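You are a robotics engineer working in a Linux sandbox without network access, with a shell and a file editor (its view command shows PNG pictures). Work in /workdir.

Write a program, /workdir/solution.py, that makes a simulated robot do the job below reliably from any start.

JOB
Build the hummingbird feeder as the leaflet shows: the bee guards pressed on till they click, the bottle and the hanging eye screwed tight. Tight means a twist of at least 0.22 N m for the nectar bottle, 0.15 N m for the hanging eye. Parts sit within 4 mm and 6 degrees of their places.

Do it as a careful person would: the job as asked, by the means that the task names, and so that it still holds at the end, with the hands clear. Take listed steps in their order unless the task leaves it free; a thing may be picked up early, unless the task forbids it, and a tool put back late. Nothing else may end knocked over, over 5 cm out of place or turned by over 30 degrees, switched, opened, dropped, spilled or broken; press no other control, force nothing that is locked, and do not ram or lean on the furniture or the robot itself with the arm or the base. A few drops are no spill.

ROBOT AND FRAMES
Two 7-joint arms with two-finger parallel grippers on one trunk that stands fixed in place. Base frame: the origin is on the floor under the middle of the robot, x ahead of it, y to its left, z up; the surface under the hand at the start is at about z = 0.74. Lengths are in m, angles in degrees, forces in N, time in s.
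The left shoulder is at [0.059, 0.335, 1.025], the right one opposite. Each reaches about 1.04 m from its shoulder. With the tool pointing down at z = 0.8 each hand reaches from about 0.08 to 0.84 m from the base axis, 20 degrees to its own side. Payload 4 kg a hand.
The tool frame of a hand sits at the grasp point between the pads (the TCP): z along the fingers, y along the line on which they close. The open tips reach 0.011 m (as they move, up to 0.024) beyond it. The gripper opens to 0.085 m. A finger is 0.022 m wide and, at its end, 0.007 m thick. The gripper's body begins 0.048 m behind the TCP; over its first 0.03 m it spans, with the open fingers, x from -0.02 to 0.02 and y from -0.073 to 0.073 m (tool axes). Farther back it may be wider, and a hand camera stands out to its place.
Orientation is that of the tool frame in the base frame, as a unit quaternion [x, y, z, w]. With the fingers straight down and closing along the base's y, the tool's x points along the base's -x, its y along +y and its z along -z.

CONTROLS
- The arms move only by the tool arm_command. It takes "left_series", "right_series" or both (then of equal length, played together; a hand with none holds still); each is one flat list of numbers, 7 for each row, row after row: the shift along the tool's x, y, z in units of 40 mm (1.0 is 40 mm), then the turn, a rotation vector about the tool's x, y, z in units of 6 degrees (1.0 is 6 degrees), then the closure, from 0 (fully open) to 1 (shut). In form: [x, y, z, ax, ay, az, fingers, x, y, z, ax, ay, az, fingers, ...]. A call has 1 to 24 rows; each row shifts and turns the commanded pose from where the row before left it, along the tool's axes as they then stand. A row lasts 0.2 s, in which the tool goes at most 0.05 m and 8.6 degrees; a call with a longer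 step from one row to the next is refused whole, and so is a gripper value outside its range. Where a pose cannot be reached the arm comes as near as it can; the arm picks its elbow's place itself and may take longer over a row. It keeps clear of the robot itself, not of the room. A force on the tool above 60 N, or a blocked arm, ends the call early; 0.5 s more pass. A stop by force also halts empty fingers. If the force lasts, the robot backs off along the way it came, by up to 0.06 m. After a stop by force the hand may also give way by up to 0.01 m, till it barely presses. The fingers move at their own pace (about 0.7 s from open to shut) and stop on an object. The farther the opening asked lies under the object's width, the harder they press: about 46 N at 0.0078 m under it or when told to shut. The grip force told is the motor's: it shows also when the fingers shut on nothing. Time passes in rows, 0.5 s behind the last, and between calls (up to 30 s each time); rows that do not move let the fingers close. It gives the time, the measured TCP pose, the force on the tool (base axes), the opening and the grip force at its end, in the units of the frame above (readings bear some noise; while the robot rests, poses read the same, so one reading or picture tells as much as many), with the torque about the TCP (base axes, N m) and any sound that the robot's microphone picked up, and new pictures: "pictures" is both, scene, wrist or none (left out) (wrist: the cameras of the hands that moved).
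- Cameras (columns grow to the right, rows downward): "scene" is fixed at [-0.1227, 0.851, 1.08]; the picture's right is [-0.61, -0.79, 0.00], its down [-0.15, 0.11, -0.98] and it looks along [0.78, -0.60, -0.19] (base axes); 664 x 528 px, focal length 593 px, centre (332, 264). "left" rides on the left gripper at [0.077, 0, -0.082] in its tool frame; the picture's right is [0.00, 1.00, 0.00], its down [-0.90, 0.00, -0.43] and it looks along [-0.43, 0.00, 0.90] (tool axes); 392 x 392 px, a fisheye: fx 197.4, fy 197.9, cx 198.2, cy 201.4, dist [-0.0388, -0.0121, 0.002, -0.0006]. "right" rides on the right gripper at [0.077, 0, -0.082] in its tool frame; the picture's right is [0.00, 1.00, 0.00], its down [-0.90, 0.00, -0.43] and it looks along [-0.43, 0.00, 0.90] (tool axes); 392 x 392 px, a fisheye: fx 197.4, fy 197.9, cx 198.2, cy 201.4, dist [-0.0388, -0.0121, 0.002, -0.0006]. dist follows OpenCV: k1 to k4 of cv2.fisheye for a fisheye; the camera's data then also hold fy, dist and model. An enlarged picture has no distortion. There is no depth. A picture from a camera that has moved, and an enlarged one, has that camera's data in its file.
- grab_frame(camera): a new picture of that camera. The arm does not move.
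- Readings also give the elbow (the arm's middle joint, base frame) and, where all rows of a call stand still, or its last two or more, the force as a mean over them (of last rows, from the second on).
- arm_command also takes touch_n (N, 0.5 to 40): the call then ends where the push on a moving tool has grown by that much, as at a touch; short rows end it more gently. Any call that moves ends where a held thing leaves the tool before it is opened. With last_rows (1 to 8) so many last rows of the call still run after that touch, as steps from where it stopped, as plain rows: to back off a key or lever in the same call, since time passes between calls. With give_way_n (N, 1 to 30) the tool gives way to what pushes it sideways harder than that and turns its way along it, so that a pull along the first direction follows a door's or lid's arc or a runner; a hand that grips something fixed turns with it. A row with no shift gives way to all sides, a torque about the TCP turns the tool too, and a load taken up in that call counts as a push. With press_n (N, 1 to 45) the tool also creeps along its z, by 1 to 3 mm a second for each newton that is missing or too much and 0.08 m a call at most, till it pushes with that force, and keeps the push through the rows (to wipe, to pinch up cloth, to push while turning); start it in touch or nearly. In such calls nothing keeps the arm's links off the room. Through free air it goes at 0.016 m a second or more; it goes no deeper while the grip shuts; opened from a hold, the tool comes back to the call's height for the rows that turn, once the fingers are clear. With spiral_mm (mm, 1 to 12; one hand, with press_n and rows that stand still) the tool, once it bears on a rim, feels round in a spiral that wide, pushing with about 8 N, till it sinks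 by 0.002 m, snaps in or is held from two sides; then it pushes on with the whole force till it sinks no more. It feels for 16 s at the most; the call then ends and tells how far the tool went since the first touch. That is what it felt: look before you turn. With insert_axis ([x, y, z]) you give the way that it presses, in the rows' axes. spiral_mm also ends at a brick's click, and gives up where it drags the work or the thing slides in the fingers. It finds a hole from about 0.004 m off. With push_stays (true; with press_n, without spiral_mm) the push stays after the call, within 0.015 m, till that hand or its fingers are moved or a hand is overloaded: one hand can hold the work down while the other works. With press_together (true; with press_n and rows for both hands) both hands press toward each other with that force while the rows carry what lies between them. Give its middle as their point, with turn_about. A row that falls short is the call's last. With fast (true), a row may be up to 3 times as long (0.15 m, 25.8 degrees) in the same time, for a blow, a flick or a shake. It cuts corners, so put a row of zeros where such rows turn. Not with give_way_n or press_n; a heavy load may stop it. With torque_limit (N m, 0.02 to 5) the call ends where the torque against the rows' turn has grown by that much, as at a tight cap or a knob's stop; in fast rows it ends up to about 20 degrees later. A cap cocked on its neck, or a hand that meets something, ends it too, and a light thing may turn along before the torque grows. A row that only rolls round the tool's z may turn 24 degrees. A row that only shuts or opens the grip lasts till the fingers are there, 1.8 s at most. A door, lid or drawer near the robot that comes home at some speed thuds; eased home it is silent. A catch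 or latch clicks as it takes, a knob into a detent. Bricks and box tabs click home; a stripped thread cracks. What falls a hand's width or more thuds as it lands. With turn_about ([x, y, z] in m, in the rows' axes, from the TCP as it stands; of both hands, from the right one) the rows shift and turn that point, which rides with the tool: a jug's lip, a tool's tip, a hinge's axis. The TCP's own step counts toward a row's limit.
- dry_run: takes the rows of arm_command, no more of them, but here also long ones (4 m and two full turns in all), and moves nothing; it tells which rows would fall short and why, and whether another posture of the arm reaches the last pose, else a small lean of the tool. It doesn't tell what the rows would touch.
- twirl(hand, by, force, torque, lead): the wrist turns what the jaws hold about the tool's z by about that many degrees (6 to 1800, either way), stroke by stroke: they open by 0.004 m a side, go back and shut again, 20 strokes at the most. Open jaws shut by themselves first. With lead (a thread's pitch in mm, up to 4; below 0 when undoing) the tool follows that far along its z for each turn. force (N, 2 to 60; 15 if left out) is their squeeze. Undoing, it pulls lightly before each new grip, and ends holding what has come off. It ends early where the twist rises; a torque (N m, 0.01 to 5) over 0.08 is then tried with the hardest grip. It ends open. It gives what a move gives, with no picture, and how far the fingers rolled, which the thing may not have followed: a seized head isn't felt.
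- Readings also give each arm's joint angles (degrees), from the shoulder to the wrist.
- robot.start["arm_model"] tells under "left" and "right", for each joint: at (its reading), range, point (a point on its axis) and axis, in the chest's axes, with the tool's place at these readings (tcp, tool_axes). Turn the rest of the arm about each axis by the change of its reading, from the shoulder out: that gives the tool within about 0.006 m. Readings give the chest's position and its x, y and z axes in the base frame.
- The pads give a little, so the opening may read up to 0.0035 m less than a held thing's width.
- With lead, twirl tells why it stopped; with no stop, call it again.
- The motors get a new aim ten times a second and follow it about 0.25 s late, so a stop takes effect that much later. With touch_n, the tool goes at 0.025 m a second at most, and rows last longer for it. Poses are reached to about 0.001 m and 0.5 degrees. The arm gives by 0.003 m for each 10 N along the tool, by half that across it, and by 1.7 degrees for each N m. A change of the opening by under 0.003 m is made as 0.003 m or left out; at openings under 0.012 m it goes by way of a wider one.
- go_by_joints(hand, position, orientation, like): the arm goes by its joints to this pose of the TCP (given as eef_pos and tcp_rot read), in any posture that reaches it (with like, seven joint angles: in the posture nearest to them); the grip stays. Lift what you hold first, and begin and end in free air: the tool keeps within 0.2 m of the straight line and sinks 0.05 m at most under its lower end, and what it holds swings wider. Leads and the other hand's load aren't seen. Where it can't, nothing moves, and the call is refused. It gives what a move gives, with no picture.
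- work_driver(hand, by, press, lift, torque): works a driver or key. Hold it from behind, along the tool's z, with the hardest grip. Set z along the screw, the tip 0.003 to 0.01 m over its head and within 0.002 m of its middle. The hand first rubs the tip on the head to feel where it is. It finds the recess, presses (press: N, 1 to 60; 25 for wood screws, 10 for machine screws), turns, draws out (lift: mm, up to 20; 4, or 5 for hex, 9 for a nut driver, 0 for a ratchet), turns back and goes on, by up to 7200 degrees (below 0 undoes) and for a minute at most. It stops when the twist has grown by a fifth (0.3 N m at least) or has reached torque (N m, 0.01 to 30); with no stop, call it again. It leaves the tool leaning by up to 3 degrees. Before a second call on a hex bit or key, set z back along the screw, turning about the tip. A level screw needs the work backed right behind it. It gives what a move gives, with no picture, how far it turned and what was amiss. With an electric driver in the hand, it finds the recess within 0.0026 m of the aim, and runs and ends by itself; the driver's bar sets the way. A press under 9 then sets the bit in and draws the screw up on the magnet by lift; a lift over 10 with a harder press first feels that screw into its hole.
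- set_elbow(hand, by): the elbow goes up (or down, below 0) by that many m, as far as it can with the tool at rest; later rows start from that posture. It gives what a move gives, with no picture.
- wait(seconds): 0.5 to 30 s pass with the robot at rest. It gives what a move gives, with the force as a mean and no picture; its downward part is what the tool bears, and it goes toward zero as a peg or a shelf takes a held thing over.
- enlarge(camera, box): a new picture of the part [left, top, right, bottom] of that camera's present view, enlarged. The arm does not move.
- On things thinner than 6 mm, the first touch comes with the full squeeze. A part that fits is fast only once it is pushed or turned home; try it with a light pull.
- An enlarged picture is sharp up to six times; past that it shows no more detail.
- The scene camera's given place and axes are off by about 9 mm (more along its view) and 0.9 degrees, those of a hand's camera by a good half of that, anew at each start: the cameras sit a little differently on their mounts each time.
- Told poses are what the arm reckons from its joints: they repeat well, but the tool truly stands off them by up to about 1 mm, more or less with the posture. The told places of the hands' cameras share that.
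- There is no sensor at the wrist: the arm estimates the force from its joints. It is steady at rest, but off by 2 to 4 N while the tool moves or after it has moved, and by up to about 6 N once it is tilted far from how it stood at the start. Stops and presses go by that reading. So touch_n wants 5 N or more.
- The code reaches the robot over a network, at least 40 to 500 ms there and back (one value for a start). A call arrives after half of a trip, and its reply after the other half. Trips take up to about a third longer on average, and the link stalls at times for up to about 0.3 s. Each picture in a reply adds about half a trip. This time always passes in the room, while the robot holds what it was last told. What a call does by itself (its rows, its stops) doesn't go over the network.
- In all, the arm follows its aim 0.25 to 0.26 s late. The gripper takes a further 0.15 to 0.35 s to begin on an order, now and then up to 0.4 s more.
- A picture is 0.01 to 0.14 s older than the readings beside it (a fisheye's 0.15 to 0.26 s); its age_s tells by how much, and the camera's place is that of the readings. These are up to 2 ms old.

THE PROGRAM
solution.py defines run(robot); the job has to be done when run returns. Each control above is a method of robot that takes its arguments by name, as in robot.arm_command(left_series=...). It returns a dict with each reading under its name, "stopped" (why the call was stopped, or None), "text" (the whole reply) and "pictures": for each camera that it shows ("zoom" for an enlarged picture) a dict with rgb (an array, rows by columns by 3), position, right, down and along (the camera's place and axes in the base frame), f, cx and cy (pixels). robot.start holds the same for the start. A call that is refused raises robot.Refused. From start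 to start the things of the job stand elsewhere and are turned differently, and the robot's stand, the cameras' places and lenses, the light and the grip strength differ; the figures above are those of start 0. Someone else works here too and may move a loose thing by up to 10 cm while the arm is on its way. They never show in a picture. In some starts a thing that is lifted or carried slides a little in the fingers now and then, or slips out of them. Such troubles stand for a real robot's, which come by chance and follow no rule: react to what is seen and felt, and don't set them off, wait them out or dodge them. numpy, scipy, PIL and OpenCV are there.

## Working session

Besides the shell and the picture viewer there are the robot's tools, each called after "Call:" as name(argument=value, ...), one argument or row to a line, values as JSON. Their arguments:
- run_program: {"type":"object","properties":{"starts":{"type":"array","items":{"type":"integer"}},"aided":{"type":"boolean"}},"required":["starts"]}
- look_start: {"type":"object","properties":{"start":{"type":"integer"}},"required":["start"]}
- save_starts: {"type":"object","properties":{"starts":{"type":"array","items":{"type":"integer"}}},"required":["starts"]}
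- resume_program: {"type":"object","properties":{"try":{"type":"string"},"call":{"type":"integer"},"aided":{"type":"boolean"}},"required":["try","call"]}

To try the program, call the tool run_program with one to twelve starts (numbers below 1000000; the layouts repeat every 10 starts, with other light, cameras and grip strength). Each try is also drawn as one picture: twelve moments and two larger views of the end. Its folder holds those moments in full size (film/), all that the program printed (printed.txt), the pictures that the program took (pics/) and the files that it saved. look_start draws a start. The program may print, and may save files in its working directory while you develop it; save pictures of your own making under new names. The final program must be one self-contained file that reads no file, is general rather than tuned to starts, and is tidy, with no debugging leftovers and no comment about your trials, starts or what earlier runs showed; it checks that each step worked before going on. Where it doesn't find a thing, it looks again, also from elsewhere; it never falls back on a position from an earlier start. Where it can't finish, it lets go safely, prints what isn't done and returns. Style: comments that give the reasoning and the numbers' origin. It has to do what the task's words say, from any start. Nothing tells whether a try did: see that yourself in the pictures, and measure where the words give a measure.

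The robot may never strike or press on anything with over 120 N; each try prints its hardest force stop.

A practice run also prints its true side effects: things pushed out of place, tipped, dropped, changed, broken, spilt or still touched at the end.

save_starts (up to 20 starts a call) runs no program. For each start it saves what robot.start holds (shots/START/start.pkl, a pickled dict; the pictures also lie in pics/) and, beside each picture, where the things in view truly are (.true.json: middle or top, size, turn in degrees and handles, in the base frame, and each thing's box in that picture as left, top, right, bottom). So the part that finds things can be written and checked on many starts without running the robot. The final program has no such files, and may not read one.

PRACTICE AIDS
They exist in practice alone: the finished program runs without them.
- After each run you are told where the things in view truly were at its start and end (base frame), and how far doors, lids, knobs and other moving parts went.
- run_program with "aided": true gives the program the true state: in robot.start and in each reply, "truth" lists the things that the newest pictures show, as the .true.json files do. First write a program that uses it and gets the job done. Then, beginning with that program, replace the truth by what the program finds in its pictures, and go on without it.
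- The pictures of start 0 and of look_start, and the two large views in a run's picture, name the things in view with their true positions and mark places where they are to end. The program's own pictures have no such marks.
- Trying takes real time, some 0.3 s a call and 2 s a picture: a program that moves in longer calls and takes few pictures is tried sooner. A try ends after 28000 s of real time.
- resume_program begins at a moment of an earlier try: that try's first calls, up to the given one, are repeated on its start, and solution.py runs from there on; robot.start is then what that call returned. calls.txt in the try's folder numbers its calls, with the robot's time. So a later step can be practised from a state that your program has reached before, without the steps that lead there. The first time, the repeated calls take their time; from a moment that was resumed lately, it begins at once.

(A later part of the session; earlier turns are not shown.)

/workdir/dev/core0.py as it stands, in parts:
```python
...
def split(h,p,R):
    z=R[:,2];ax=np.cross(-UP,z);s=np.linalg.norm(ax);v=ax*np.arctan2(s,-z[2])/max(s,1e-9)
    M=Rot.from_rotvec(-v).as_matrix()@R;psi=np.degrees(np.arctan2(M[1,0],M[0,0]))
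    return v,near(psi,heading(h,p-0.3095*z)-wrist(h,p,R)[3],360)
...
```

```bash
cd /workdir; cat > dev/lg.py <<'EOF'
import sys,re
f=sys.argv[1];a=float(sys.argv[2]);b=float(sys.argv[3]);t=0;last=None
for l in open(f):
    m=re.match(r'\[([\d.]+)\] (.*?) ([lr]) p=(\[.*?\]) e=(\[.*?\]) (\[.*?\]) F=(\[.*?\]) T=(\[.*?\]) w=(\S+) gf=(\S+) q7=(\S+)(.*)',l)
    if m: t=float(m[1])
    if not a<=t<=b or 'model' in l: continue
    if m:
        if m[2] in ('relax',): continue
        print(m[1],m[2],'z',m[4].split(',')[2][:-1],'e',m[5],m[6].split(',')[2][:-1],'F',m[7],'Tz',m[8].split(',')[2][:-1],'w',m[9],'q7',m[11],m[12].strip()[:110])
    else:
        if l!=last: print(l.rstrip()[:120])
        last=l
EOF
python3 dev/lg.py runs/009_start0/log.txt 60 290 | grep -v -E "grip|TRUE feeder" | awk '!(/TRUE nectar/ && seen==$0){print} /TRUE nectar/{seen=$0}'
```

```text
61.0 hover z 0.9202 e [0.2,0.0,1.2] -0.0 F [-1.9,0.3,1.2] Tz 0.01 w 0.0768 q7 -100.4 
62.8 down z 0.8493 e [-0.2,0.0,0.3] -0.1 F [0.7,0.6,1.0] Tz 0.11 w 0.0768 q7 -97.6 
   TRUE nectar bottle [0.569, 0.36, 0.813] -90.0 0 [0.74, 0.885]
67.4 over z 0.9076 e [0.0,-0.3,0.6] -0.1 F [-2.5,1.6,0.1] Tz 0.0 w 0.0576 q7 -116.3 
   TRUE nectar bottle [0.72, 0.256, 0.871] -90.0 0 [0.798, 0.943]
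70.2 lower z 0.8914 e [0.0,0.0,0.0] 0.0 F [-2.6,1.0,1.4] Tz -0.03 w 0.0576 q7 -115.8 stopped in row 9 (left hand): the force on the tool changed by as much as was asked; the commanded pose now li
   TRUE nectar bottle [0.72, 0.256, 0.854] -90.0 0 [0.782, 0.927]
73.0 press z 0.8914 e [0.1,0.0,4.5] 0.0 F [-3.7,1.1,6.2] Tz -0.03 w 0.0576 q7 -115.9 
79.0 screw z 0.8894 e [0.1,-0.9,4.5] 0.1 F [-2.7,-1.8,6.9] Tz 0.08 w 0.0576 q7 97.6 
   T [0.05, 0.06] [-2.6 -1.6  7. ]
   TRUE nectar bottle [0.72, 0.256, 0.852] 30.0 0 [0.78, 0.925]
88.6 back z 0.8895 e [-0.3,0.0,0.1] 0.1 F [-1.3,0.5,0.2] Tz -0.02 w 0.0672 q7 -107.4 
92.9 press z 0.8897 e [-0.6,-0.1,4.8] -0.1 F [-2.7,1.2,5.9] Tz -0.02 w 0.0579 q7 -107.3 
97.3 screw z 0.8878 e [0.8,0.3,4.9] 0.1 F [3.3,-1.9,5.5] Tz 0.08 w 0.0579 q7 96.2 
   T [0.07, 0.07] [ 3.3 -1.1  6.5]
   TRUE nectar bottle [0.72, 0.257, 0.851] 150.0 0 [0.778, 0.923]
106.7 back z 0.8876 e [0.1,-0.5,-0.2] 0.0 F [-2.6,0.2,-0.5] Tz 0.03 w 0.0675 q7 -106.8 
110.7 press z 0.8877 e [0.2,-0.4,4.4] 0.1 F [-3.1,0.3,5.5] Tz 0.03 w 0.0576 q7 -107.0 
115.1 screw z 0.8859 e [1.0,-1.5,4.6] -0.1 F [-1.9,-0.8,5.7] Tz 0.12 w 0.0576 q7 97.9 
   T [0.11, 0.11] [-2.  -0.7  5.7]
   TRUE nectar bottle [0.721, 0.256, 0.849] -90.0 0 [0.776, 0.921]
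124.7 back z 0.8861 e [-0.2,-0.4,0.2] 0.1 F [-0.7,-1.0,-0.9] Tz -0.1 w 0.0672 q7 -107.9 
128.9 press z 0.8859 e [-0.2,-0.2,4.5] -0.2 F [-1.8,-0.8,4.8] Tz -0.1 w 0.0576 q7 -107.8 
135.9 screw z 0.8839 e [0.0,0.0,0.0] 0.0 F [1.5,-0.5,1.4] Tz -0.16 w 0.0573 q7 77.1 stopped in row 11 (left hand): the torque grew by the amount asked; the commanded pose is now the measured one
   T [-0.15, -0.13] [ 1.2 -0.7  0.2]
   TRUE nectar bottle [0.72, 0.256, 0.848] 59.0 0 [0.776, 0.921]
139.8 press z 0.8839 e [0.1,0.1,3.0] 0.2 F [0.1,-0.3,4.0] Tz -0.13 w 0.0573 q7 77.0 
140.7 ramp z 0.8839 e [0.4,0.1,3.0] 0.3 F [0.0,0.1,3.8] Tz -0.11 w 0.0573 q7 78.8 
141.6 ramp z 0.8839 e [0.9,-0.3,3.0] 0.6 F [-1.3,0.0,3.4] Tz 0.03 w 0.0573 q7 80.5 
142.5 ramp z 0.8837 e [-0.2,-0.7,2.8] 0.5 F [-0.3,-1.1,3.9] Tz 0.07 w 0.0573 q7 82.4 
143.4 ramp z 0.8837 e [0.7,-0.5,2.8] 0.4 F [-1.2,-1.7,4.3] Tz -0.02 w 0.0573 q7 84.4 
144.4 ramp z 0.8838 e [0.1,-0.8,2.9] 0.5 F [-2.5,-1.2,4.2] Tz 0.0 w 0.0573 q7 86.1 
   TRUE nectar bottle [0.72, 0.255, 0.848] 49.0 0 [0.776, 0.921]
145.6 ramp z 0.8839 e [0.7,-0.2,3.0] 0.6 F [-0.8,-0.3,4.1] Tz 0.02 w 0.0573 q7 87.9 
146.5 ramp z 0.8839 e [0.5,-0.2,3.0] 0.6 F [-1.7,-0.2,4.3] Tz 0.08 w 0.0573 q7 89.9 
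147.4 ramp z 0.8839 e [0.8,-0.3,3.0] 0.5 F [0.0,0.0,4.1] Tz 0.23 w 0.0573 q7 91.9 
148.3 ramp z 0.8838 e [0.1,-0.5,2.9] 0.2 F [-0.7,-0.5,4.8] Tz -0.01 w 0.0573 q7 94.0 
149.2 ramp z 0.8838 e [0.6,-0.4,2.9] 0.5 F [-1.3,-0.2,4.9] Tz 0.12 w 0.0573 q7 95.6 
   TRUE nectar bottle [0.721, 0.256, 0.848] 39.0 0 [0.776, 0.921]
150.5 ramp z 0.8838 e [0.5,-0.4,2.9] 0.5 F [-2.6,-0.8,4.9] Tz 0.06 w 0.0573 q7 97.6 
151.4 ramp z 0.8835 e [0.9,-0.6,2.6] 0.6 F [-1.6,0.4,5.3] Tz -0.02 w 0.0573 q7 99.4 
152.3 ramp z 0.8835 e [0.5,-0.3,2.6] 0.6 F [-1.8,-0.9,5.4] Tz 0.21 w 0.0573 q7 101.3 
153.2 ramp z 0.8839 e [0.9,0.4,3.0] 0.6 F [-1.6,-0.3,5.1] Tz 0.22 w 0.0573 q7 103.2 
154.1 ramp z 0.8837 e [0.7,-0.3,2.8] 0.7 F [-1.3,0.6,5.0] Tz 0.17 w 0.0573 q7 105.0 
   TRUE nectar bottle [0.721, 0.256, 0.848] 29.0 0 [0.776, 0.921]
155.3 ramp z 0.8839 e [0.1,-0.4,3.0] 0.6 F [-3.2,1.0,5.5] Tz 0.1 w 0.0573 q7 106.9 
156.2 ramp z 0.8839 e [0.6,-0.4,3.0] 0.7 F [-1.8,0.1,4.7] Tz 0.2 w 0.0573 q7 108.8 
157.1 ramp z 0.8837 e [0.7,0.2,2.8] 0.5 F [-3.1,1.1,4.7] Tz 0.04 w 0.0573 q7 110.8 
157.9 ramp z 0.8837 e [0.8,0.4,2.8] 0.5 F [-1.4,0.9,4.8] Tz 0.08 w 0.0573 q7 112.8 
158.8 ramp z 0.8837 e [1.0,0.4,2.8] 0.5 F [-2.1,0.9,4.7] Tz -0.08 w 0.0573 q7 114.7 
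   TRUE nectar bottle [0.721, 0.256, 0.848] 19.0 0 [0.776, 0.921]
160.1 ramp z 0.8837 e [1.1,0.4,2.8] 0.6 F [-2.5,-0.1,4.2] Tz -0.12 w 0.0573 q7 116.5 
161.0 ramp z 0.8838 e [0.2,-0.8,2.9] 0.7 F [-2.4,-1.0,4.6] Tz -0.1 w 0.0573 q7 118.1 
161.9 ramp z 0.8838 e [0.8,-0.2,2.9] 0.4 F [-2.3,-0.5,3.9] Tz -0.05 w 0.0573 q7 120.3 
162.8 ramp z 0.8838 e [0.7,0.3,2.9] 0.4 F [-0.2,-0.8,5.0] Tz -0.04 w 0.0573 q7 122.4 
163.6 ramp z 0.8838 e [0.7,0.2,2.9] 0.6 F [-1.8,-1.3,5.3] Tz 0.13 w 0.0573 q7 124.2 
   TRUE nectar bottle [0.721, 0.256, 0.848] 9.0 0 [0.776, 0.921]
164.9 ramp z 0.8838 e [0.8,-0.5,2.9] 0.8 F [-0.5,-1.8,5.0] Tz 0.18 w 0.0573 q7 125.8 
165.8 ramp z 0.8838 e [0.2,-0.6,2.9] 0.6 F [-1.8,-1.8,5.0] Tz 0.05 w 0.0573 q7 127.8 
166.7 ramp z 0.8838 e [0.7,-0.3,2.9] 0.3 F [-1.8,-1.0,4.6] Tz 0.0 w 0.0573 q7 130.0 
167.6 ramp z 0.8838 e [0.3,0.6,2.9] 0.3 F [-2.5,-0.4,3.8] Tz 0.04 w 0.0573 q7 131.9 
168.4 ramp z 0.8839 e [0.1,-0.1,3.0] 0.7 F [-2.3,-0.3,4.1] Tz 0.09 w 0.0573 q7 133.5 
   TRUE nectar bottle [0.72, 0.256, 0.848] -1.0 0 [0.776, 0.921]
169.7 ramp z 0.8838 e [0.7,1.0,2.9] 0.6 F [-1.3,-0.2,2.9] Tz 0.05 w 0.0573 q7 135.5 
170.6 ramp z 0.8838 e [0.6,1.4,2.9] 0.6 F [-1.2,0.6,5.4] Tz -0.03 w 0.0573 q7 137.5 
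171.4 ramp z 0.8838 e [0.9,0.6,2.9] 0.5 F [-0.5,0.4,4.7] Tz -0.04 w 0.0573 q7 139.5 
172.3 ramp z 0.8837 e [0.8,-0.3,2.8] 0.6 F [-1.0,0.5,5.0] Tz -0.03 w 0.0573 q7 141.1 
173.2 ramp z 0.8837 e [1.2,-0.1,2.8] 0.7 F [-0.9,-0.1,4.7] Tz 0.04 w 0.0573 q7 143.0 
   TRUE nectar bottle [0.721, 0.257, 0.848] -11.0 0 [0.776, 0.921]
174.5 ramp z 0.8837 e [0.3,0.2,2.8] 0.5 F [-1.3,0.1,5.8] Tz 0.03 w 0.0573 q7 145.0 
175.3 ramp z 0.8838 e [0.2,1.6,2.9] 0.6 F [-1.4,0.4,5.4] Tz -0.09 w 0.0573 q7 146.9 
176.2 ramp z 0.8838 e [0.6,0.3,2.9] 0.7 F [-2.0,-1.2,5.2] Tz -0.12 w 0.0573 q7 148.8 
177.1 ramp z 0.8838 e [0.5,0.0,2.9] 0.6 F [-2.1,0.3,5.5] Tz -0.09 w 0.0573 q7 150.7 
178.0 ramp z 0.8838 e [0.8,0.3,2.9] 0.9 F [-2.2,0.6,5.0] Tz -0.05 w 0.0573 q7 152.4 
   TRUE nectar bottle [0.721, 0.257, 0.848] -21.0 0 [0.776, 0.921]
182.5 up z 0.9541 e [-0.2,-0.2,0.3] 0.1 F [0.8,0.8,-0.8] Tz -0.12 w 0.0753 q7 156.8 
187.6  z 0.9909 e [1.2,-0.2,0.9] 0.7 F [-0.5,-1.3,0.1] Tz -0.03 w 0.0753 q7 -29.0 
190.0  z 0.9899 e [0.0,0.0,0.0] 0.0 F [-2.0,0.5,0.5] Tz -0.12 w 0.0705 q7 -22.2 ['left hand out of reach, approached as far as the arm can: row 3 (row 3: joint 4 at its end (1 is at the shou
191.9 hover ant moat z 0.815 e [-0.1,1.3,-0.1] 0.0 F [-0.1,-0.2,-0.2] Tz -0.03 w 0.0705 q7 -23.2 
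193.6 down z 0.7654 e [0.6,0.6,0.3] -0.0 F [-0.3,-1.0,-0.1] Tz 0.0 w 0.0705 q7 -23.4 
   TRUE ant moat [0.706, 0.078, 0.75] -106.0 0 [0.74, 0.76]
196.7 lift z 0.7954 e [-0.1,0.3,0.3] -0.0 F [-1.1,0.1,-1.2] Tz -0.06 w 0.0528 q7 -23.3 
200.1 up z 0.9697 e [-2.1,0.8,-0.3] 0.1 F [0.2,-0.6,-0.2] Tz -0.24 w 0.0528 q7 -22.0 
202.8 over z 0.9579 e [0.8,-1.1,-0.2] -0.1 F [-2.4,0.2,-0.1] Tz -0.05 w 0.0528 q7 -16.4 
   TRUE ant moat [0.722, 0.254, 0.942] -106.0 0 [0.932, 0.952]
   TRUE nectar bottle [0.72, 0.256, 0.848] -21.0 0 [0.776, 0.921]
205.1 lower z 0.9451 e [0.0,0.0,0.0] 0.0 F [-1.8,0.0,1.9] Tz 0.14 w 0.0528 q7 -17.6 stopped in row 6 (left hand): the force on the tool changed by as much as was asked; the commanded pose now li
   TRUE ant moat [0.722, 0.255, 0.93] -106.0 1 [0.919, 0.94]
209.5 up z 1.0161 e [-0.4,0.7,1.0] -0.0 F [-1.2,1.2,-2.5] Tz -0.03 w 0.0696 q7 -11.2 
   TRUE ant moat [0.721, 0.256, 0.901] -101.0 0 [0.891, 0.911]
212.8  z 0.9911 e [0.3,0.8,1.1] -0.1 F [-2.1,-1.0,-0.4] Tz -0.05 w 0.0696 q7 -47.5 
216.0 look z 0.8215 e [-1.0,0.4,1.5] -0.3 F [-1.5,1.2,-0.1] Tz -0.17 w 0.0495 q7 -86.7 
218.6 hover z 0.7948 e [-0.6,0.1,2.1] 0.1 F [0.2,0.1,0.9] Tz -0.03 w 0.0495 q7 -123.5 
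220.7 down z 0.7639 e [-0.5,0.6,1.2] 0.1 F [2.1,0.7,2.3] Tz 0.01 w 0.0495 q7 -125.1 
   TRUE hanging eye [0.636, -0.054, 0.748] -60.0 105 [0.73, 0.765]
stand 48.107642305593615 100
232.4 upright z 0.7855 e [-0.1,0.0,0.7] -0.1 F [-3.7,-1.2,0.5] Tz 0.4 w 0.0297 q7 -86.9 
   TRUE hanging eye [0.551, 0.378, 0.774] 15.0 5 [0.75, 0.799]
235.3 lower z 0.7743 e [0.0,0.0,0.0] 0.0 F [-2.5,0.8,1.4] Tz 0.37 w 0.0297 q7 -86.1 stopped in row 5 (left hand): the force on the tool changed by as much as was asked; the commanded pose now li
   TRUE hanging eye [0.551, 0.378, 0.763] 15.0 4 [0.739, 0.787]
238.8 back z 0.8571 e [0.1,-0.0,-0.7] 0.0 F [-1.5,1.5,-1.8] Tz 0.2 w 0.0504 q7 -86.7 
   TRUE hanging eye [0.553, 0.379, 0.763] 15.0 0 [0.74, 0.785]
242.8  z 1.0 e [0.2,0.3,0.0] 0.2 F [-2.4,-1.5,-0.4] Tz -0.1 w 0.0504 q7 -39.1 
{'name': 'hanging eye', 'centre': [0.553, 0.379, 0.763], 'size': [0.033, 0.022, 0.045], 'yaw': 15.0, 'tilt': 0, 'foot_to
244.8  z 0.9994 e [0.0,0.7,-0.6] 0.2 F [-4.2,-1.9,1.0] Tz 0.07 w 0.0405 q7 -32.3 
246.6 hover hanging eye z 0.8316 e [-0.1,-0.1,-0.9] 0.1 F [-1.9,-1.3,1.3] Tz 0.05 w 0.0405 q7 -50.4 
248.3 down z 0.7814 e [-0.6,-0.5,-1.1] -0.0 F [-0.3,-1.6,2.1] Tz -0.03 w 0.0405 q7 -53.1 
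   TRUE hanging eye [0.552, 0.379, 0.763] 10.0 0 [0.74, 0.785]
251.5 lift z 0.8115 e [-0.6,-0.1,-1.0] -0.0 F [-1.9,-1.5,-2.2] Tz -0.15 w 0.006 q7 -51.2 
253.2 up z 0.9999 e [-0.2,0.0,-0.1] -0.0 F [-0.6,-0.5,-1.3] Tz 0.01 w 0.006 q7 -41.2 
   TRUE hanging eye [0.552, 0.379, 0.981] 10.0 0 [0.958, 1.003]
255.5 over z 0.9727 e [-0.1,-0.1,-0.8] 0.1 F [-2.2,0.3,-0.5] Tz -0.08 w 0.006 q7 -30.7 
   TRUE hanging eye [0.721, 0.256, 0.954] 10.0 0 [0.931, 0.976]
257.9 lower z 0.9608 e [0.0,0.0,0.0] 0.0 F [-0.3,-0.7,0.7] Tz -0.18 w 0.006 q7 -32.0 stopped in row 6 (left hand): the force on the tool changed by as much as was asked; the commanded pose now li
   TRUE nectar bottle [0.721, 0.256, 0.848] -21.0 0 [0.776, 0.921]
   TRUE hanging eye [0.72, 0.257, 0.942] 10.0 0 [0.919, 0.964]
261.3 press z 0.9575 e [0.3,-0.8,0.3] -0.0 F [-1.7,-0.7,-2.9] Tz -0.02 w 0.006 q7 -32.1 
265.2 screw z 0.9572 e [0.2,-0.4,0.7] -0.2 F [-0.3,-1.7,-3.7] Tz -0.03 w 0.006 q7 145.9 
   T [-0.06, -0.06] [-0.  -1.6 -4.2]
   TRUE nectar bottle [0.72, 0.256, 0.849] 172.0 0 [0.776, 0.922]
   TRUE hanging eye [0.721, 0.256, 0.938] -170.0 0 [0.915, 0.961]
273.9 back z 0.9586 e [0.7,-0.8,1.3] -0.2 F [-1.0,-0.9,-1.3] Tz -0.08 w 0.042 q7 -6.2 
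277.6 press z 0.9581 e [0.5,-1.2,4.4] -0.2 F [-1.0,-1.5,2.6] Tz -0.03 w 0.006 q7 -6.1 
281.2 screw z 0.9576 e [0.2,-0.3,4.6] 0.1 F [-2.2,1.7,5.0] Tz -0.01 w 0.006 q7 149.6 
   T [0.0, -0.07] [-2.3  1.5  5.1]
   TRUE nectar bottle [0.722, 0.257, 0.848] 170.0 0 [0.776, 0.921]
   TRUE hanging eye [0.722, 0.257, 0.937] 10.0 0 [0.914, 0.959]
```

```bash
cd /workdir && cat > dev/lg2.py <<'EOF'
import sys,re
f=sys.argv[1];a=float(sys.argv[2]);b=float(sys.argv[3]);t=0;line='';ramp=[]
for l in open(f):
    m=re.match(r'\[([\d.]+)\] (.*?) ([lr]) p=(\[.*?\]) e=(\[.*?\]) (\[.*?\]) F=(\[.*?\]) T=(\[.*?\]) w=(\S+) gf=(\S+) q7=(\S+)(.*)',l)
    if m: t=float(m[1])
    if not a<=t<=b or 'model' in l: continue
    if m:
        F=m[7].split(',')[2][:-1];T=m[8].split(',')[2][:-1];x=m[12].strip()
        x='TQ' if 'torque grew' in x else 'touch' if 'changed by as' in x else x[:150]
        if m[2]=='ramp': print(f' {T}'+(' '+x if x else ''),end='');continue
        if m[2] in('screw','lower','press') or x: print(f"\n{m[1]} {m[2]} z {m[4].split(',')[2][:-1]} ez {m[5].split(',')[2][:-1]} F {F} T {T} q7 {m[11]} {x}",end='')
    else:
        m=re.match(r'   TRUE (\w+) ?(\w+)? \[(.*?)\] (\S+) (\S+) \[(\S+),',l)
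        if m:
            s=f' | {m[2] or m[1]} {m[4]}/{m[5]} {m[6]}'
            if s!=line: print(s,end='')
            line=s
EOF
for s in 0 10; do echo; echo == $s; python3 dev/lg2.py runs/009_start$s/log.txt 60 600; done
```

```text
== 0
 | bottle -90.0/0 0.74 | base 91.0/0 0.74 | bottle -90.0/0 0.798
70.2 lower z 0.8914 ez 0.0 F 1.4 T -0.03 q7 -115.8 touch | base 91.0/0 0.74 | bottle -90.0/0 0.782
73.0 press z 0.8914 ez 4.5 F 6.2 T -0.03 q7 -115.9 
79.0 screw z 0.8894 ez 4.5 F 6.9 T 0.08 q7 97.6  | base 91.0/0 0.74 | bottle 30.0/0 0.78
92.9 press z 0.8897 ez 4.8 F 5.9 T -0.02 q7 -107.3 
97.3 screw z 0.8878 ez 4.9 F 5.5 T 0.08 q7 96.2  | base 88.0/0 0.74 | bottle 150.0/0 0.778
110.7 press z 0.8877 ez 4.4 F 5.5 T 0.03 q7 -107.0 
115.1 screw z 0.8859 ez 4.6 F 5.7 T 0.12 q7 97.9  | base 86.0/0 0.74 | bottle -90.0/0 0.776
128.9 press z 0.8859 ez 4.5 F 4.8 T -0.1 q7 -107.8 
135.9 screw z 0.8839 ez 0.0 F 1.4 T -0.16 q7 77.1 TQ | base -114.0/0 0.74 | bottle 59.0/0 0.776
139.8 press z 0.8839 ez 3.0 F 4.0 T -0.13 q7 77.0  -0.11 0.03 0.07 -0.02 0.0 | base -124.0/0 0.74 | bottle 49.0/0 0.776 0.02 0.08 0.23 -0.01 0.12 | base -134.0/0 0.74 | bottle 39.0/0 0.776 0.06 -0.02 0.21 0.22 0.17 | base -143.0/0 0.74 | bottle 29.0/0 0.776 0.1 0.2 0.04 0.08 -0.08 | base -154.0/0 0.74 | bottle 19.0/0 0.776 -0.12 -0.1 -0.05 -0.04 0.13 | base -164.0/0 0.74 | bottle 9.0/0 0.776 0.18 0.05 0.0 0.04 0.09 | base -173.0/0 0.74 | bottle -1.0/0 0.776 0.05 -0.03 -0.04 -0.03 0.04 | base 177.0/0 0.74 | bottle -11.0/0 0.776 0.03 -0.09 -0.12 -0.09 -0.05 | base 167.0/0 0.74 | bottle -21.0/0 0.776 | base 167.0/0 0.74 | bottle -21.0/0 0.776
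190.0  z 0.9899 ez 0.0 F 0.5 T -0.12 q7 -22.2 ['left hand out of reach, approached as far as the arm can: row 3 (row 3: joint 4 at its end (1 is at the shoulder); short by 0.013 m and 0.0 degrees) | moat -106.0/0 0.74 | moat -106.0/0 0.932 | bottle -21.0/0 0.776
205.1 lower z 0.9451 ez 0.0 F 1.9 T 0.14 q7 -17.6 touch | moat -106.0/1 0.919 | bottle -21.0/0 0.776 | moat -101.0/0 0.891 | bottle -21.0/0 0.776 | eye -60.0/105 0.73 | eye 15.0/5 0.75
235.3 lower z 0.7743 ez 0.0 F 1.4 T 0.37 q7 -86.1 touch | eye 15.0/4 0.739 | eye 15.0/0 0.74 | eye 10.0/0 0.74 | eye 10.0/0 0.958 | bottle -21.0/0 0.776 | eye 10.0/0 0.931
257.9 lower z 0.9608 ez 0.0 F 0.7 T -0.18 q7 -32.0 touch | bottle -21.0/0 0.776 | eye 10.0/0 0.919
261.3 press z 0.9575 ez 0.3 F -2.9 T -0.02 q7 -32.1 
265.2 screw z 0.9572 ez 0.7 F -3.7 T -0.03 q7 145.9  | base -1.0/0 0.74 | bottle 172.0/0 0.776 | eye -170.0/0 0.915
277.6 press z 0.9581 ez 4.4 F 2.6 T -0.03 q7 -6.1 
281.2 screw z 0.9576 ez 4.6 F 5.0 T -0.01 q7 149.6  | base -3.0/0 0.74 | bottle 170.0/0 0.776 | eye 10.0/0 0.914
294.2 press z 0.9583 ez 4.4 F 2.7 T 0.01 q7 -7.1 
297.7 screw z 0.9579 ez 4.7 F 3.9 T 0.03 q7 150.2  | base -6.0/0 0.74 | bottle 167.0/0 0.776 | eye -170.0/0 0.914
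310.5 press z 0.9583 ez 4.0 F 5.1 T -0.02 q7 -6.6 
314.1 screw z 0.9578 ez 4.2 F 5.7 T -0.22 q7 151.2  | base -8.0/0 0.74 | bottle 165.0/0 0.776 | eye 10.0/0 0.913
326.9 press z 0.9583 ez 4.1 F 4.1 T 0.0 q7 -7.8 
330.4 screw z 0.9579 ez 4.4 F 5.5 T -0.1 q7 149.6  | base -10.0/0 0.74 | bottle 163.0/0 0.776 | eye -170.0/0 0.913
344.3 press z 0.9577 ez 3.4 F 2.5 T 0.06 q7 -7.1 
348.0 screw z 0.9572 ez 3.6 F 5.0 T 0.03 q7 150.0  | base -10.0/0 0.74 | bottle 163.0/0 0.776 | eye 10.0/0 0.912
360.7 press z 0.9567 ez 3.1 F 4.8 T -0.08 q7 -6.1 
365.0 screw z 0.9563 ez 3.4 F 4.6 T -0.1 q7 149.9  | base -11.0/0 0.74 | bottle 162.0/0 0.776 | eye -170.0/0 0.912
377.9 press z 0.9557 ez 3.0 F 1.6 T -0.11 q7 -7.7 
383.0 screw z 0.955 ez 3.0 F 5.7 T -0.22 q7 149.7  | base -11.0/0 0.74 | bottle 162.0/0 0.776 | eye 10.0/0 0.911
395.5 press z 0.9548 ez 3.4 F 2.7 T 0.03 q7 -7.6 
399.1 screw z 0.9541 ez 3.4 F 4.3 T -0.06 q7 150.0  | base -14.0/0 0.74 | bottle 159.0/0 0.776 | eye -170.0/0 0.911
411.7 press z 0.9532 ez 2.7 F 6.2 T 0.03 q7 -6.6 
417.4 screw z 0.9525 ez 2.7 F 6.0 T 0.1 q7 150.4  | base -177.0/0 0.74 | bottle -6.0/0 0.776 | eye 10.0/0 0.911
429.5 press z 0.9516 ez 2.1 F 3.5 T -0.03 q7 -5.4  0.14 0.14 0.18 0.24 0.25 | base 168.0/0 0.74 | eye -5.0/0 0.911 0.02 0.04 -0.05 0.18 0.02 | base 153.0/0 0.74 | eye -20.0/0 0.911 0.13 0.06 0.0 0.09 0.14 | base 139.0/0 0.74 | eye -35.0/0 0.911 0.14 0.04 0.11 0.06 0.08 | base 124.0/0 0.74 | eye -50.0/0 0.911 0.04 0.11 0.04 0.14 0.06 | base 110.0/0 0.74 | eye -64.0/0 0.911 0.08 -0.04 0.11 0.08 0.09 | base 95.0/0 0.74 | eye -80.0/0 0.911 -0.02 0.06 0.01 0.13 0.17 | base 81.0/0 0.74 | eye -94.0/0 0.911 0.1 0.1 0.08 0.14 0.03 | base 66.0/0 0.74 | eye -109.0/0 0.911 | base 66.0/0 0.74 | bottle -124.0/0 0.776 | eye -109.0/0 0.911
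== 10
 | bottle -90.0/0 0.74 | base 91.0/0 0.74 | bottle -90.0/0 0.798
70.5 lower z 0.8908 ez 0.0 F 2.0 T 0.13 q7 -115.9 touch | base 91.0/0 0.74 | bottle -90.0/0 0.782
73.3 press z 0.8906 ez 7.3 F 10.9 T 0.15 q7 -115.9 
77.8 screw z 0.8894 ez 8.1 F 10.7 T 0.05 q7 97.7  | base 87.0/1 0.74 | bottle 30.0/1 0.78
91.3 press z 0.8897 ez 7.9 F 12.2 T 0.08 q7 -107.9 
95.6 screw z 0.8876 ez 7.8 F 11.2 T 0.06 q7 96.8  | base 82.0/0 0.74 | bottle 151.0/0 0.778
108.7 press z 0.8871 ez 7.1 F 11.8 T -0.05 q7 -106.9 
114.5 screw z 0.8849 ez 6.9 F 12.3 T 0.16 q7 96.6  | base 80.0/0 0.74 | bottle -89.0/0 0.776
128.0 press z 0.8844 ez 7.0 F 10.3 T 0.11 q7 -106.8 
135.1 screw z 0.8838 ez 8.4 F 15.2 T 0.22 q7 96.2  | base -147.0/0 0.74 | bottle 32.0/0 0.776
148.5 press z 0.8825 ez 6.2 F 9.0 T -0.01 q7 -106.6 
157.5 screw z 0.8822 ez 7.9 F 10.3 T 0.0 q7 96.1  | base -26.0/0 0.74 | bottle 152.0/0 0.776
171.3 press z 0.881 ez 6.5 F 12.6 T -0.05 q7 -106.5 
175.6 screw z 0.8807 ez 8.2 F 15.4 T 0.22 q7 95.5  | base 94.0/0 0.74 | bottle -88.0/0 0.776
188.6 press z 0.8788 ez 5.8 F 9.0 T 0.14 q7 -107.1 
192.9 screw z 0.8783 ez 7.3 F 11.5 T 0.28 q7 96.8  | base -146.0/0 0.74 | bottle 32.0/0 0.776
206.1 press z 0.8763 ez 5.7 F 11.2 T -0.14 q7 -106.1 
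211.8 screw z 0.8758 ez 7.2 F 11.7 T 0.03 q7 94.8  | base -25.0/0 0.74 | bottle 153.0/0 0.776
224.3 press z 0.8739 ez 1.2 F 7.3 T -0.13 q7 -106.2  0.01 0.15 0.18 0.04 0.08 | base -44.0/0 0.74 | bottle 133.0/0 0.776 0.12 0.06 0.15 0.05 0.12 | base -64.0/0 0.74 | bottle 113.0/0 0.776 0.2 0.17 0.1 0.15 0.21 | base -84.0/0 0.74 | bottle 93.0/0 0.776 0.15 0.19 0.19 0.07 0.15 | base -103.0/0 0.74 | bottle 73.0/0 0.776 0.18 -0.03 0.16 -0.05 0.27 | base -123.0/0 0.74 | bottle 53.0/0 0.776 0.27 0.23 0.12 0.02 0.04 | base -143.0/0 0.74 | bottle 33.0/0 0.776 0.17 0.06 0.12 -0.05 -0.05 | base -163.0/0 0.74 | bottle 13.0/0 0.776 0.29 0.08 0.05 0.27 0.21 | base 177.0/0 0.74 | bottle -7.0/0 0.776 | base 177.0/0 0.74 | bottle -7.0/0 0.776
269.8  z 0.9881 ez 0.0 F 2.6 T 0.22 q7 -21.1 ['left hand out of reach, approached as far as the arm can: row 3 (row 3: joint 4 at its end (1 is at the shoulder); short by 0.01 m and 0.0 degrees)' | moat -106.0/0 0.74 | moat -106.0/0 0.932 | bottle -7.0/0 0.776
285.8 lower z 0.9433 ez 0.0 F 1.7 T 0.1 q7 -18.5 touch | moat -105.0/6 0.915 | bottle -7.0/0 0.776 | moat -103.0/0 0.891 | bottle -7.0/0 0.776 | eye -52.0/105 0.731 | eye 11.0/2 0.751
312.8 lower z 0.7721 ez 0.0 F 0.5 T 0.02 q7 -89.2 touch | eye 9.0/2 0.74 | eye 9.0/0 0.74 | eye 9.0/0 0.974 | bottle -7.0/0 0.776 | eye 9.0/0 0.93
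333.0 lower z 0.9424 ez 0.0 F 3.0 T 0.12 q7 -34.2 touch | bottle -7.0/0 0.776 | eye 9.0/0 0.915
335.5 press z 0.9424 ez 3.6 F 6.7 T 0.11 q7 -34.2 
340.1 screw z 0.9419 ez 3.8 F 6.3 T 0.18 q7 142.9  | base 177.0/0 0.74 | bottle -8.0/0 0.776 | eye -170.0/0 0.914
351.8 press z 0.9421 ez 3.8 F 5.8 T 0.09 q7 -3.7 
355.2 screw z 0.9415 ez 3.9 F 4.3 T -0.01 q7 146.9  | base 176.0/0 0.74 | bottle -8.0/0 0.776 | eye 10.0/0 0.914
367.2 press z 0.9411 ez 3.2 F 5.4 T -0.06 q7 -4.0 
372.6 screw z 0.9403 ez 3.1 F 4.5 T 0.07 q7 147.1  | base 172.0/0 0.74 | bottle -12.0/0 0.776 | eye -170.0/0 0.913
384.6 press z 0.9399 ez 3.2 F 3.5 T -0.09 q7 -3.9 
390.8 screw z 0.9393 ez 3.3 F 5.4 T 0.06 q7 147.6  | base 172.0/0 0.74 | bottle -12.0/0 0.776 | eye 10.0/0 0.913
403.2 press z 0.939 ez 3.3 F 5.4 T 0.13 q7 -4.6 
406.6 screw z 0.9383 ez 3.3 F 5.8 T 0.15 q7 148.2  | base 171.0/0 0.74 | bottle -14.0/0 0.776 | eye -169.0/0 0.912
418.3 press z 0.9376 ez 2.9 F 4.7 T 0.09 q7 -4.9 
421.8 screw z 0.9369 ez 2.9 F 3.4 T 0.24 q7 147.1  | base 168.0/0 0.74 | bottle -16.0/0 0.776 | eye 11.0/0 0.912
433.7 press z 0.9364 ez 3.1 F 7.0 T 0.01 q7 -3.9 
438.1 screw z 0.9359 ez 3.3 F 4.2 T -0.07 q7 146.8  | base 164.0/0 0.74 | bottle -20.0/0 0.776 | eye -169.0/0 0.911
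450.0 press z 0.9357 ez 3.4 F 8.1 T 0.13 q7 -4.0 
453.4 screw z 0.9348 ez 3.2 F 5.2 T 0.06 q7 147.1  | base 164.0/0 0.74 | bottle -20.0/0 0.776 | eye 11.0/0 0.911
466.1 press z 0.9343 ez 3.1 F 6.3 T -0.06 q7 -3.6 
470.5 screw z 0.9333 ez 0.0 F 1.0 T 0.06 q7 98.2 TQ | base 57.0/0 0.74 | bottle -127.0/0 0.776 | eye -115.0/0 0.911
474.3 press z 0.9333 ez 3.0 F 4.9 T 0.02 q7 98.2  0.12 -0.01 0.13 0.09 0.09 | base 42.0/0 0.74 | eye -130.0/0 0.911 0.28 0.04 0.09 0.0 0.06 | base 28.0/0 0.74 | eye -145.0/0 0.911 0.29 0.03 0.13 0.18 0.15 | base 13.0/0 0.74 | eye -160.0/0 0.911 0.23 0.1 0.2 0.12 0.25 | base -2.0/0 0.74 | eye -175.0/0 0.911 0.11 0.13 0.13 0.08 0.11 | base -16.0/0 0.74 | eye 170.0/0 0.911 0.1 0.16 0.12 0.07 0.1 | base -30.0/0 0.74 | eye 157.0/0 0.911 0.15 0.15 0.3 0.26 -0.07 | base -31.0/0 0.74 | eye 155.0/0 0.911 0.02 0.02 0.06 0.08 0.06 | base -32.0/1 0.74 | eye 154.0/1 0.911 | base -32.0/1 0.74 | bottle 144.0/1 0.776 | eye 154.0/1 0.911
514.0 up z 0.935 ez 0.0 F -0.6 T -0.19 q7 175.6 ['left hand out of reach, approached as far as the arm can: row 1 (row 1: joint 7 at its end (1 is at the shoulder); short by 0.03 m and 0.0 degrees)'
```

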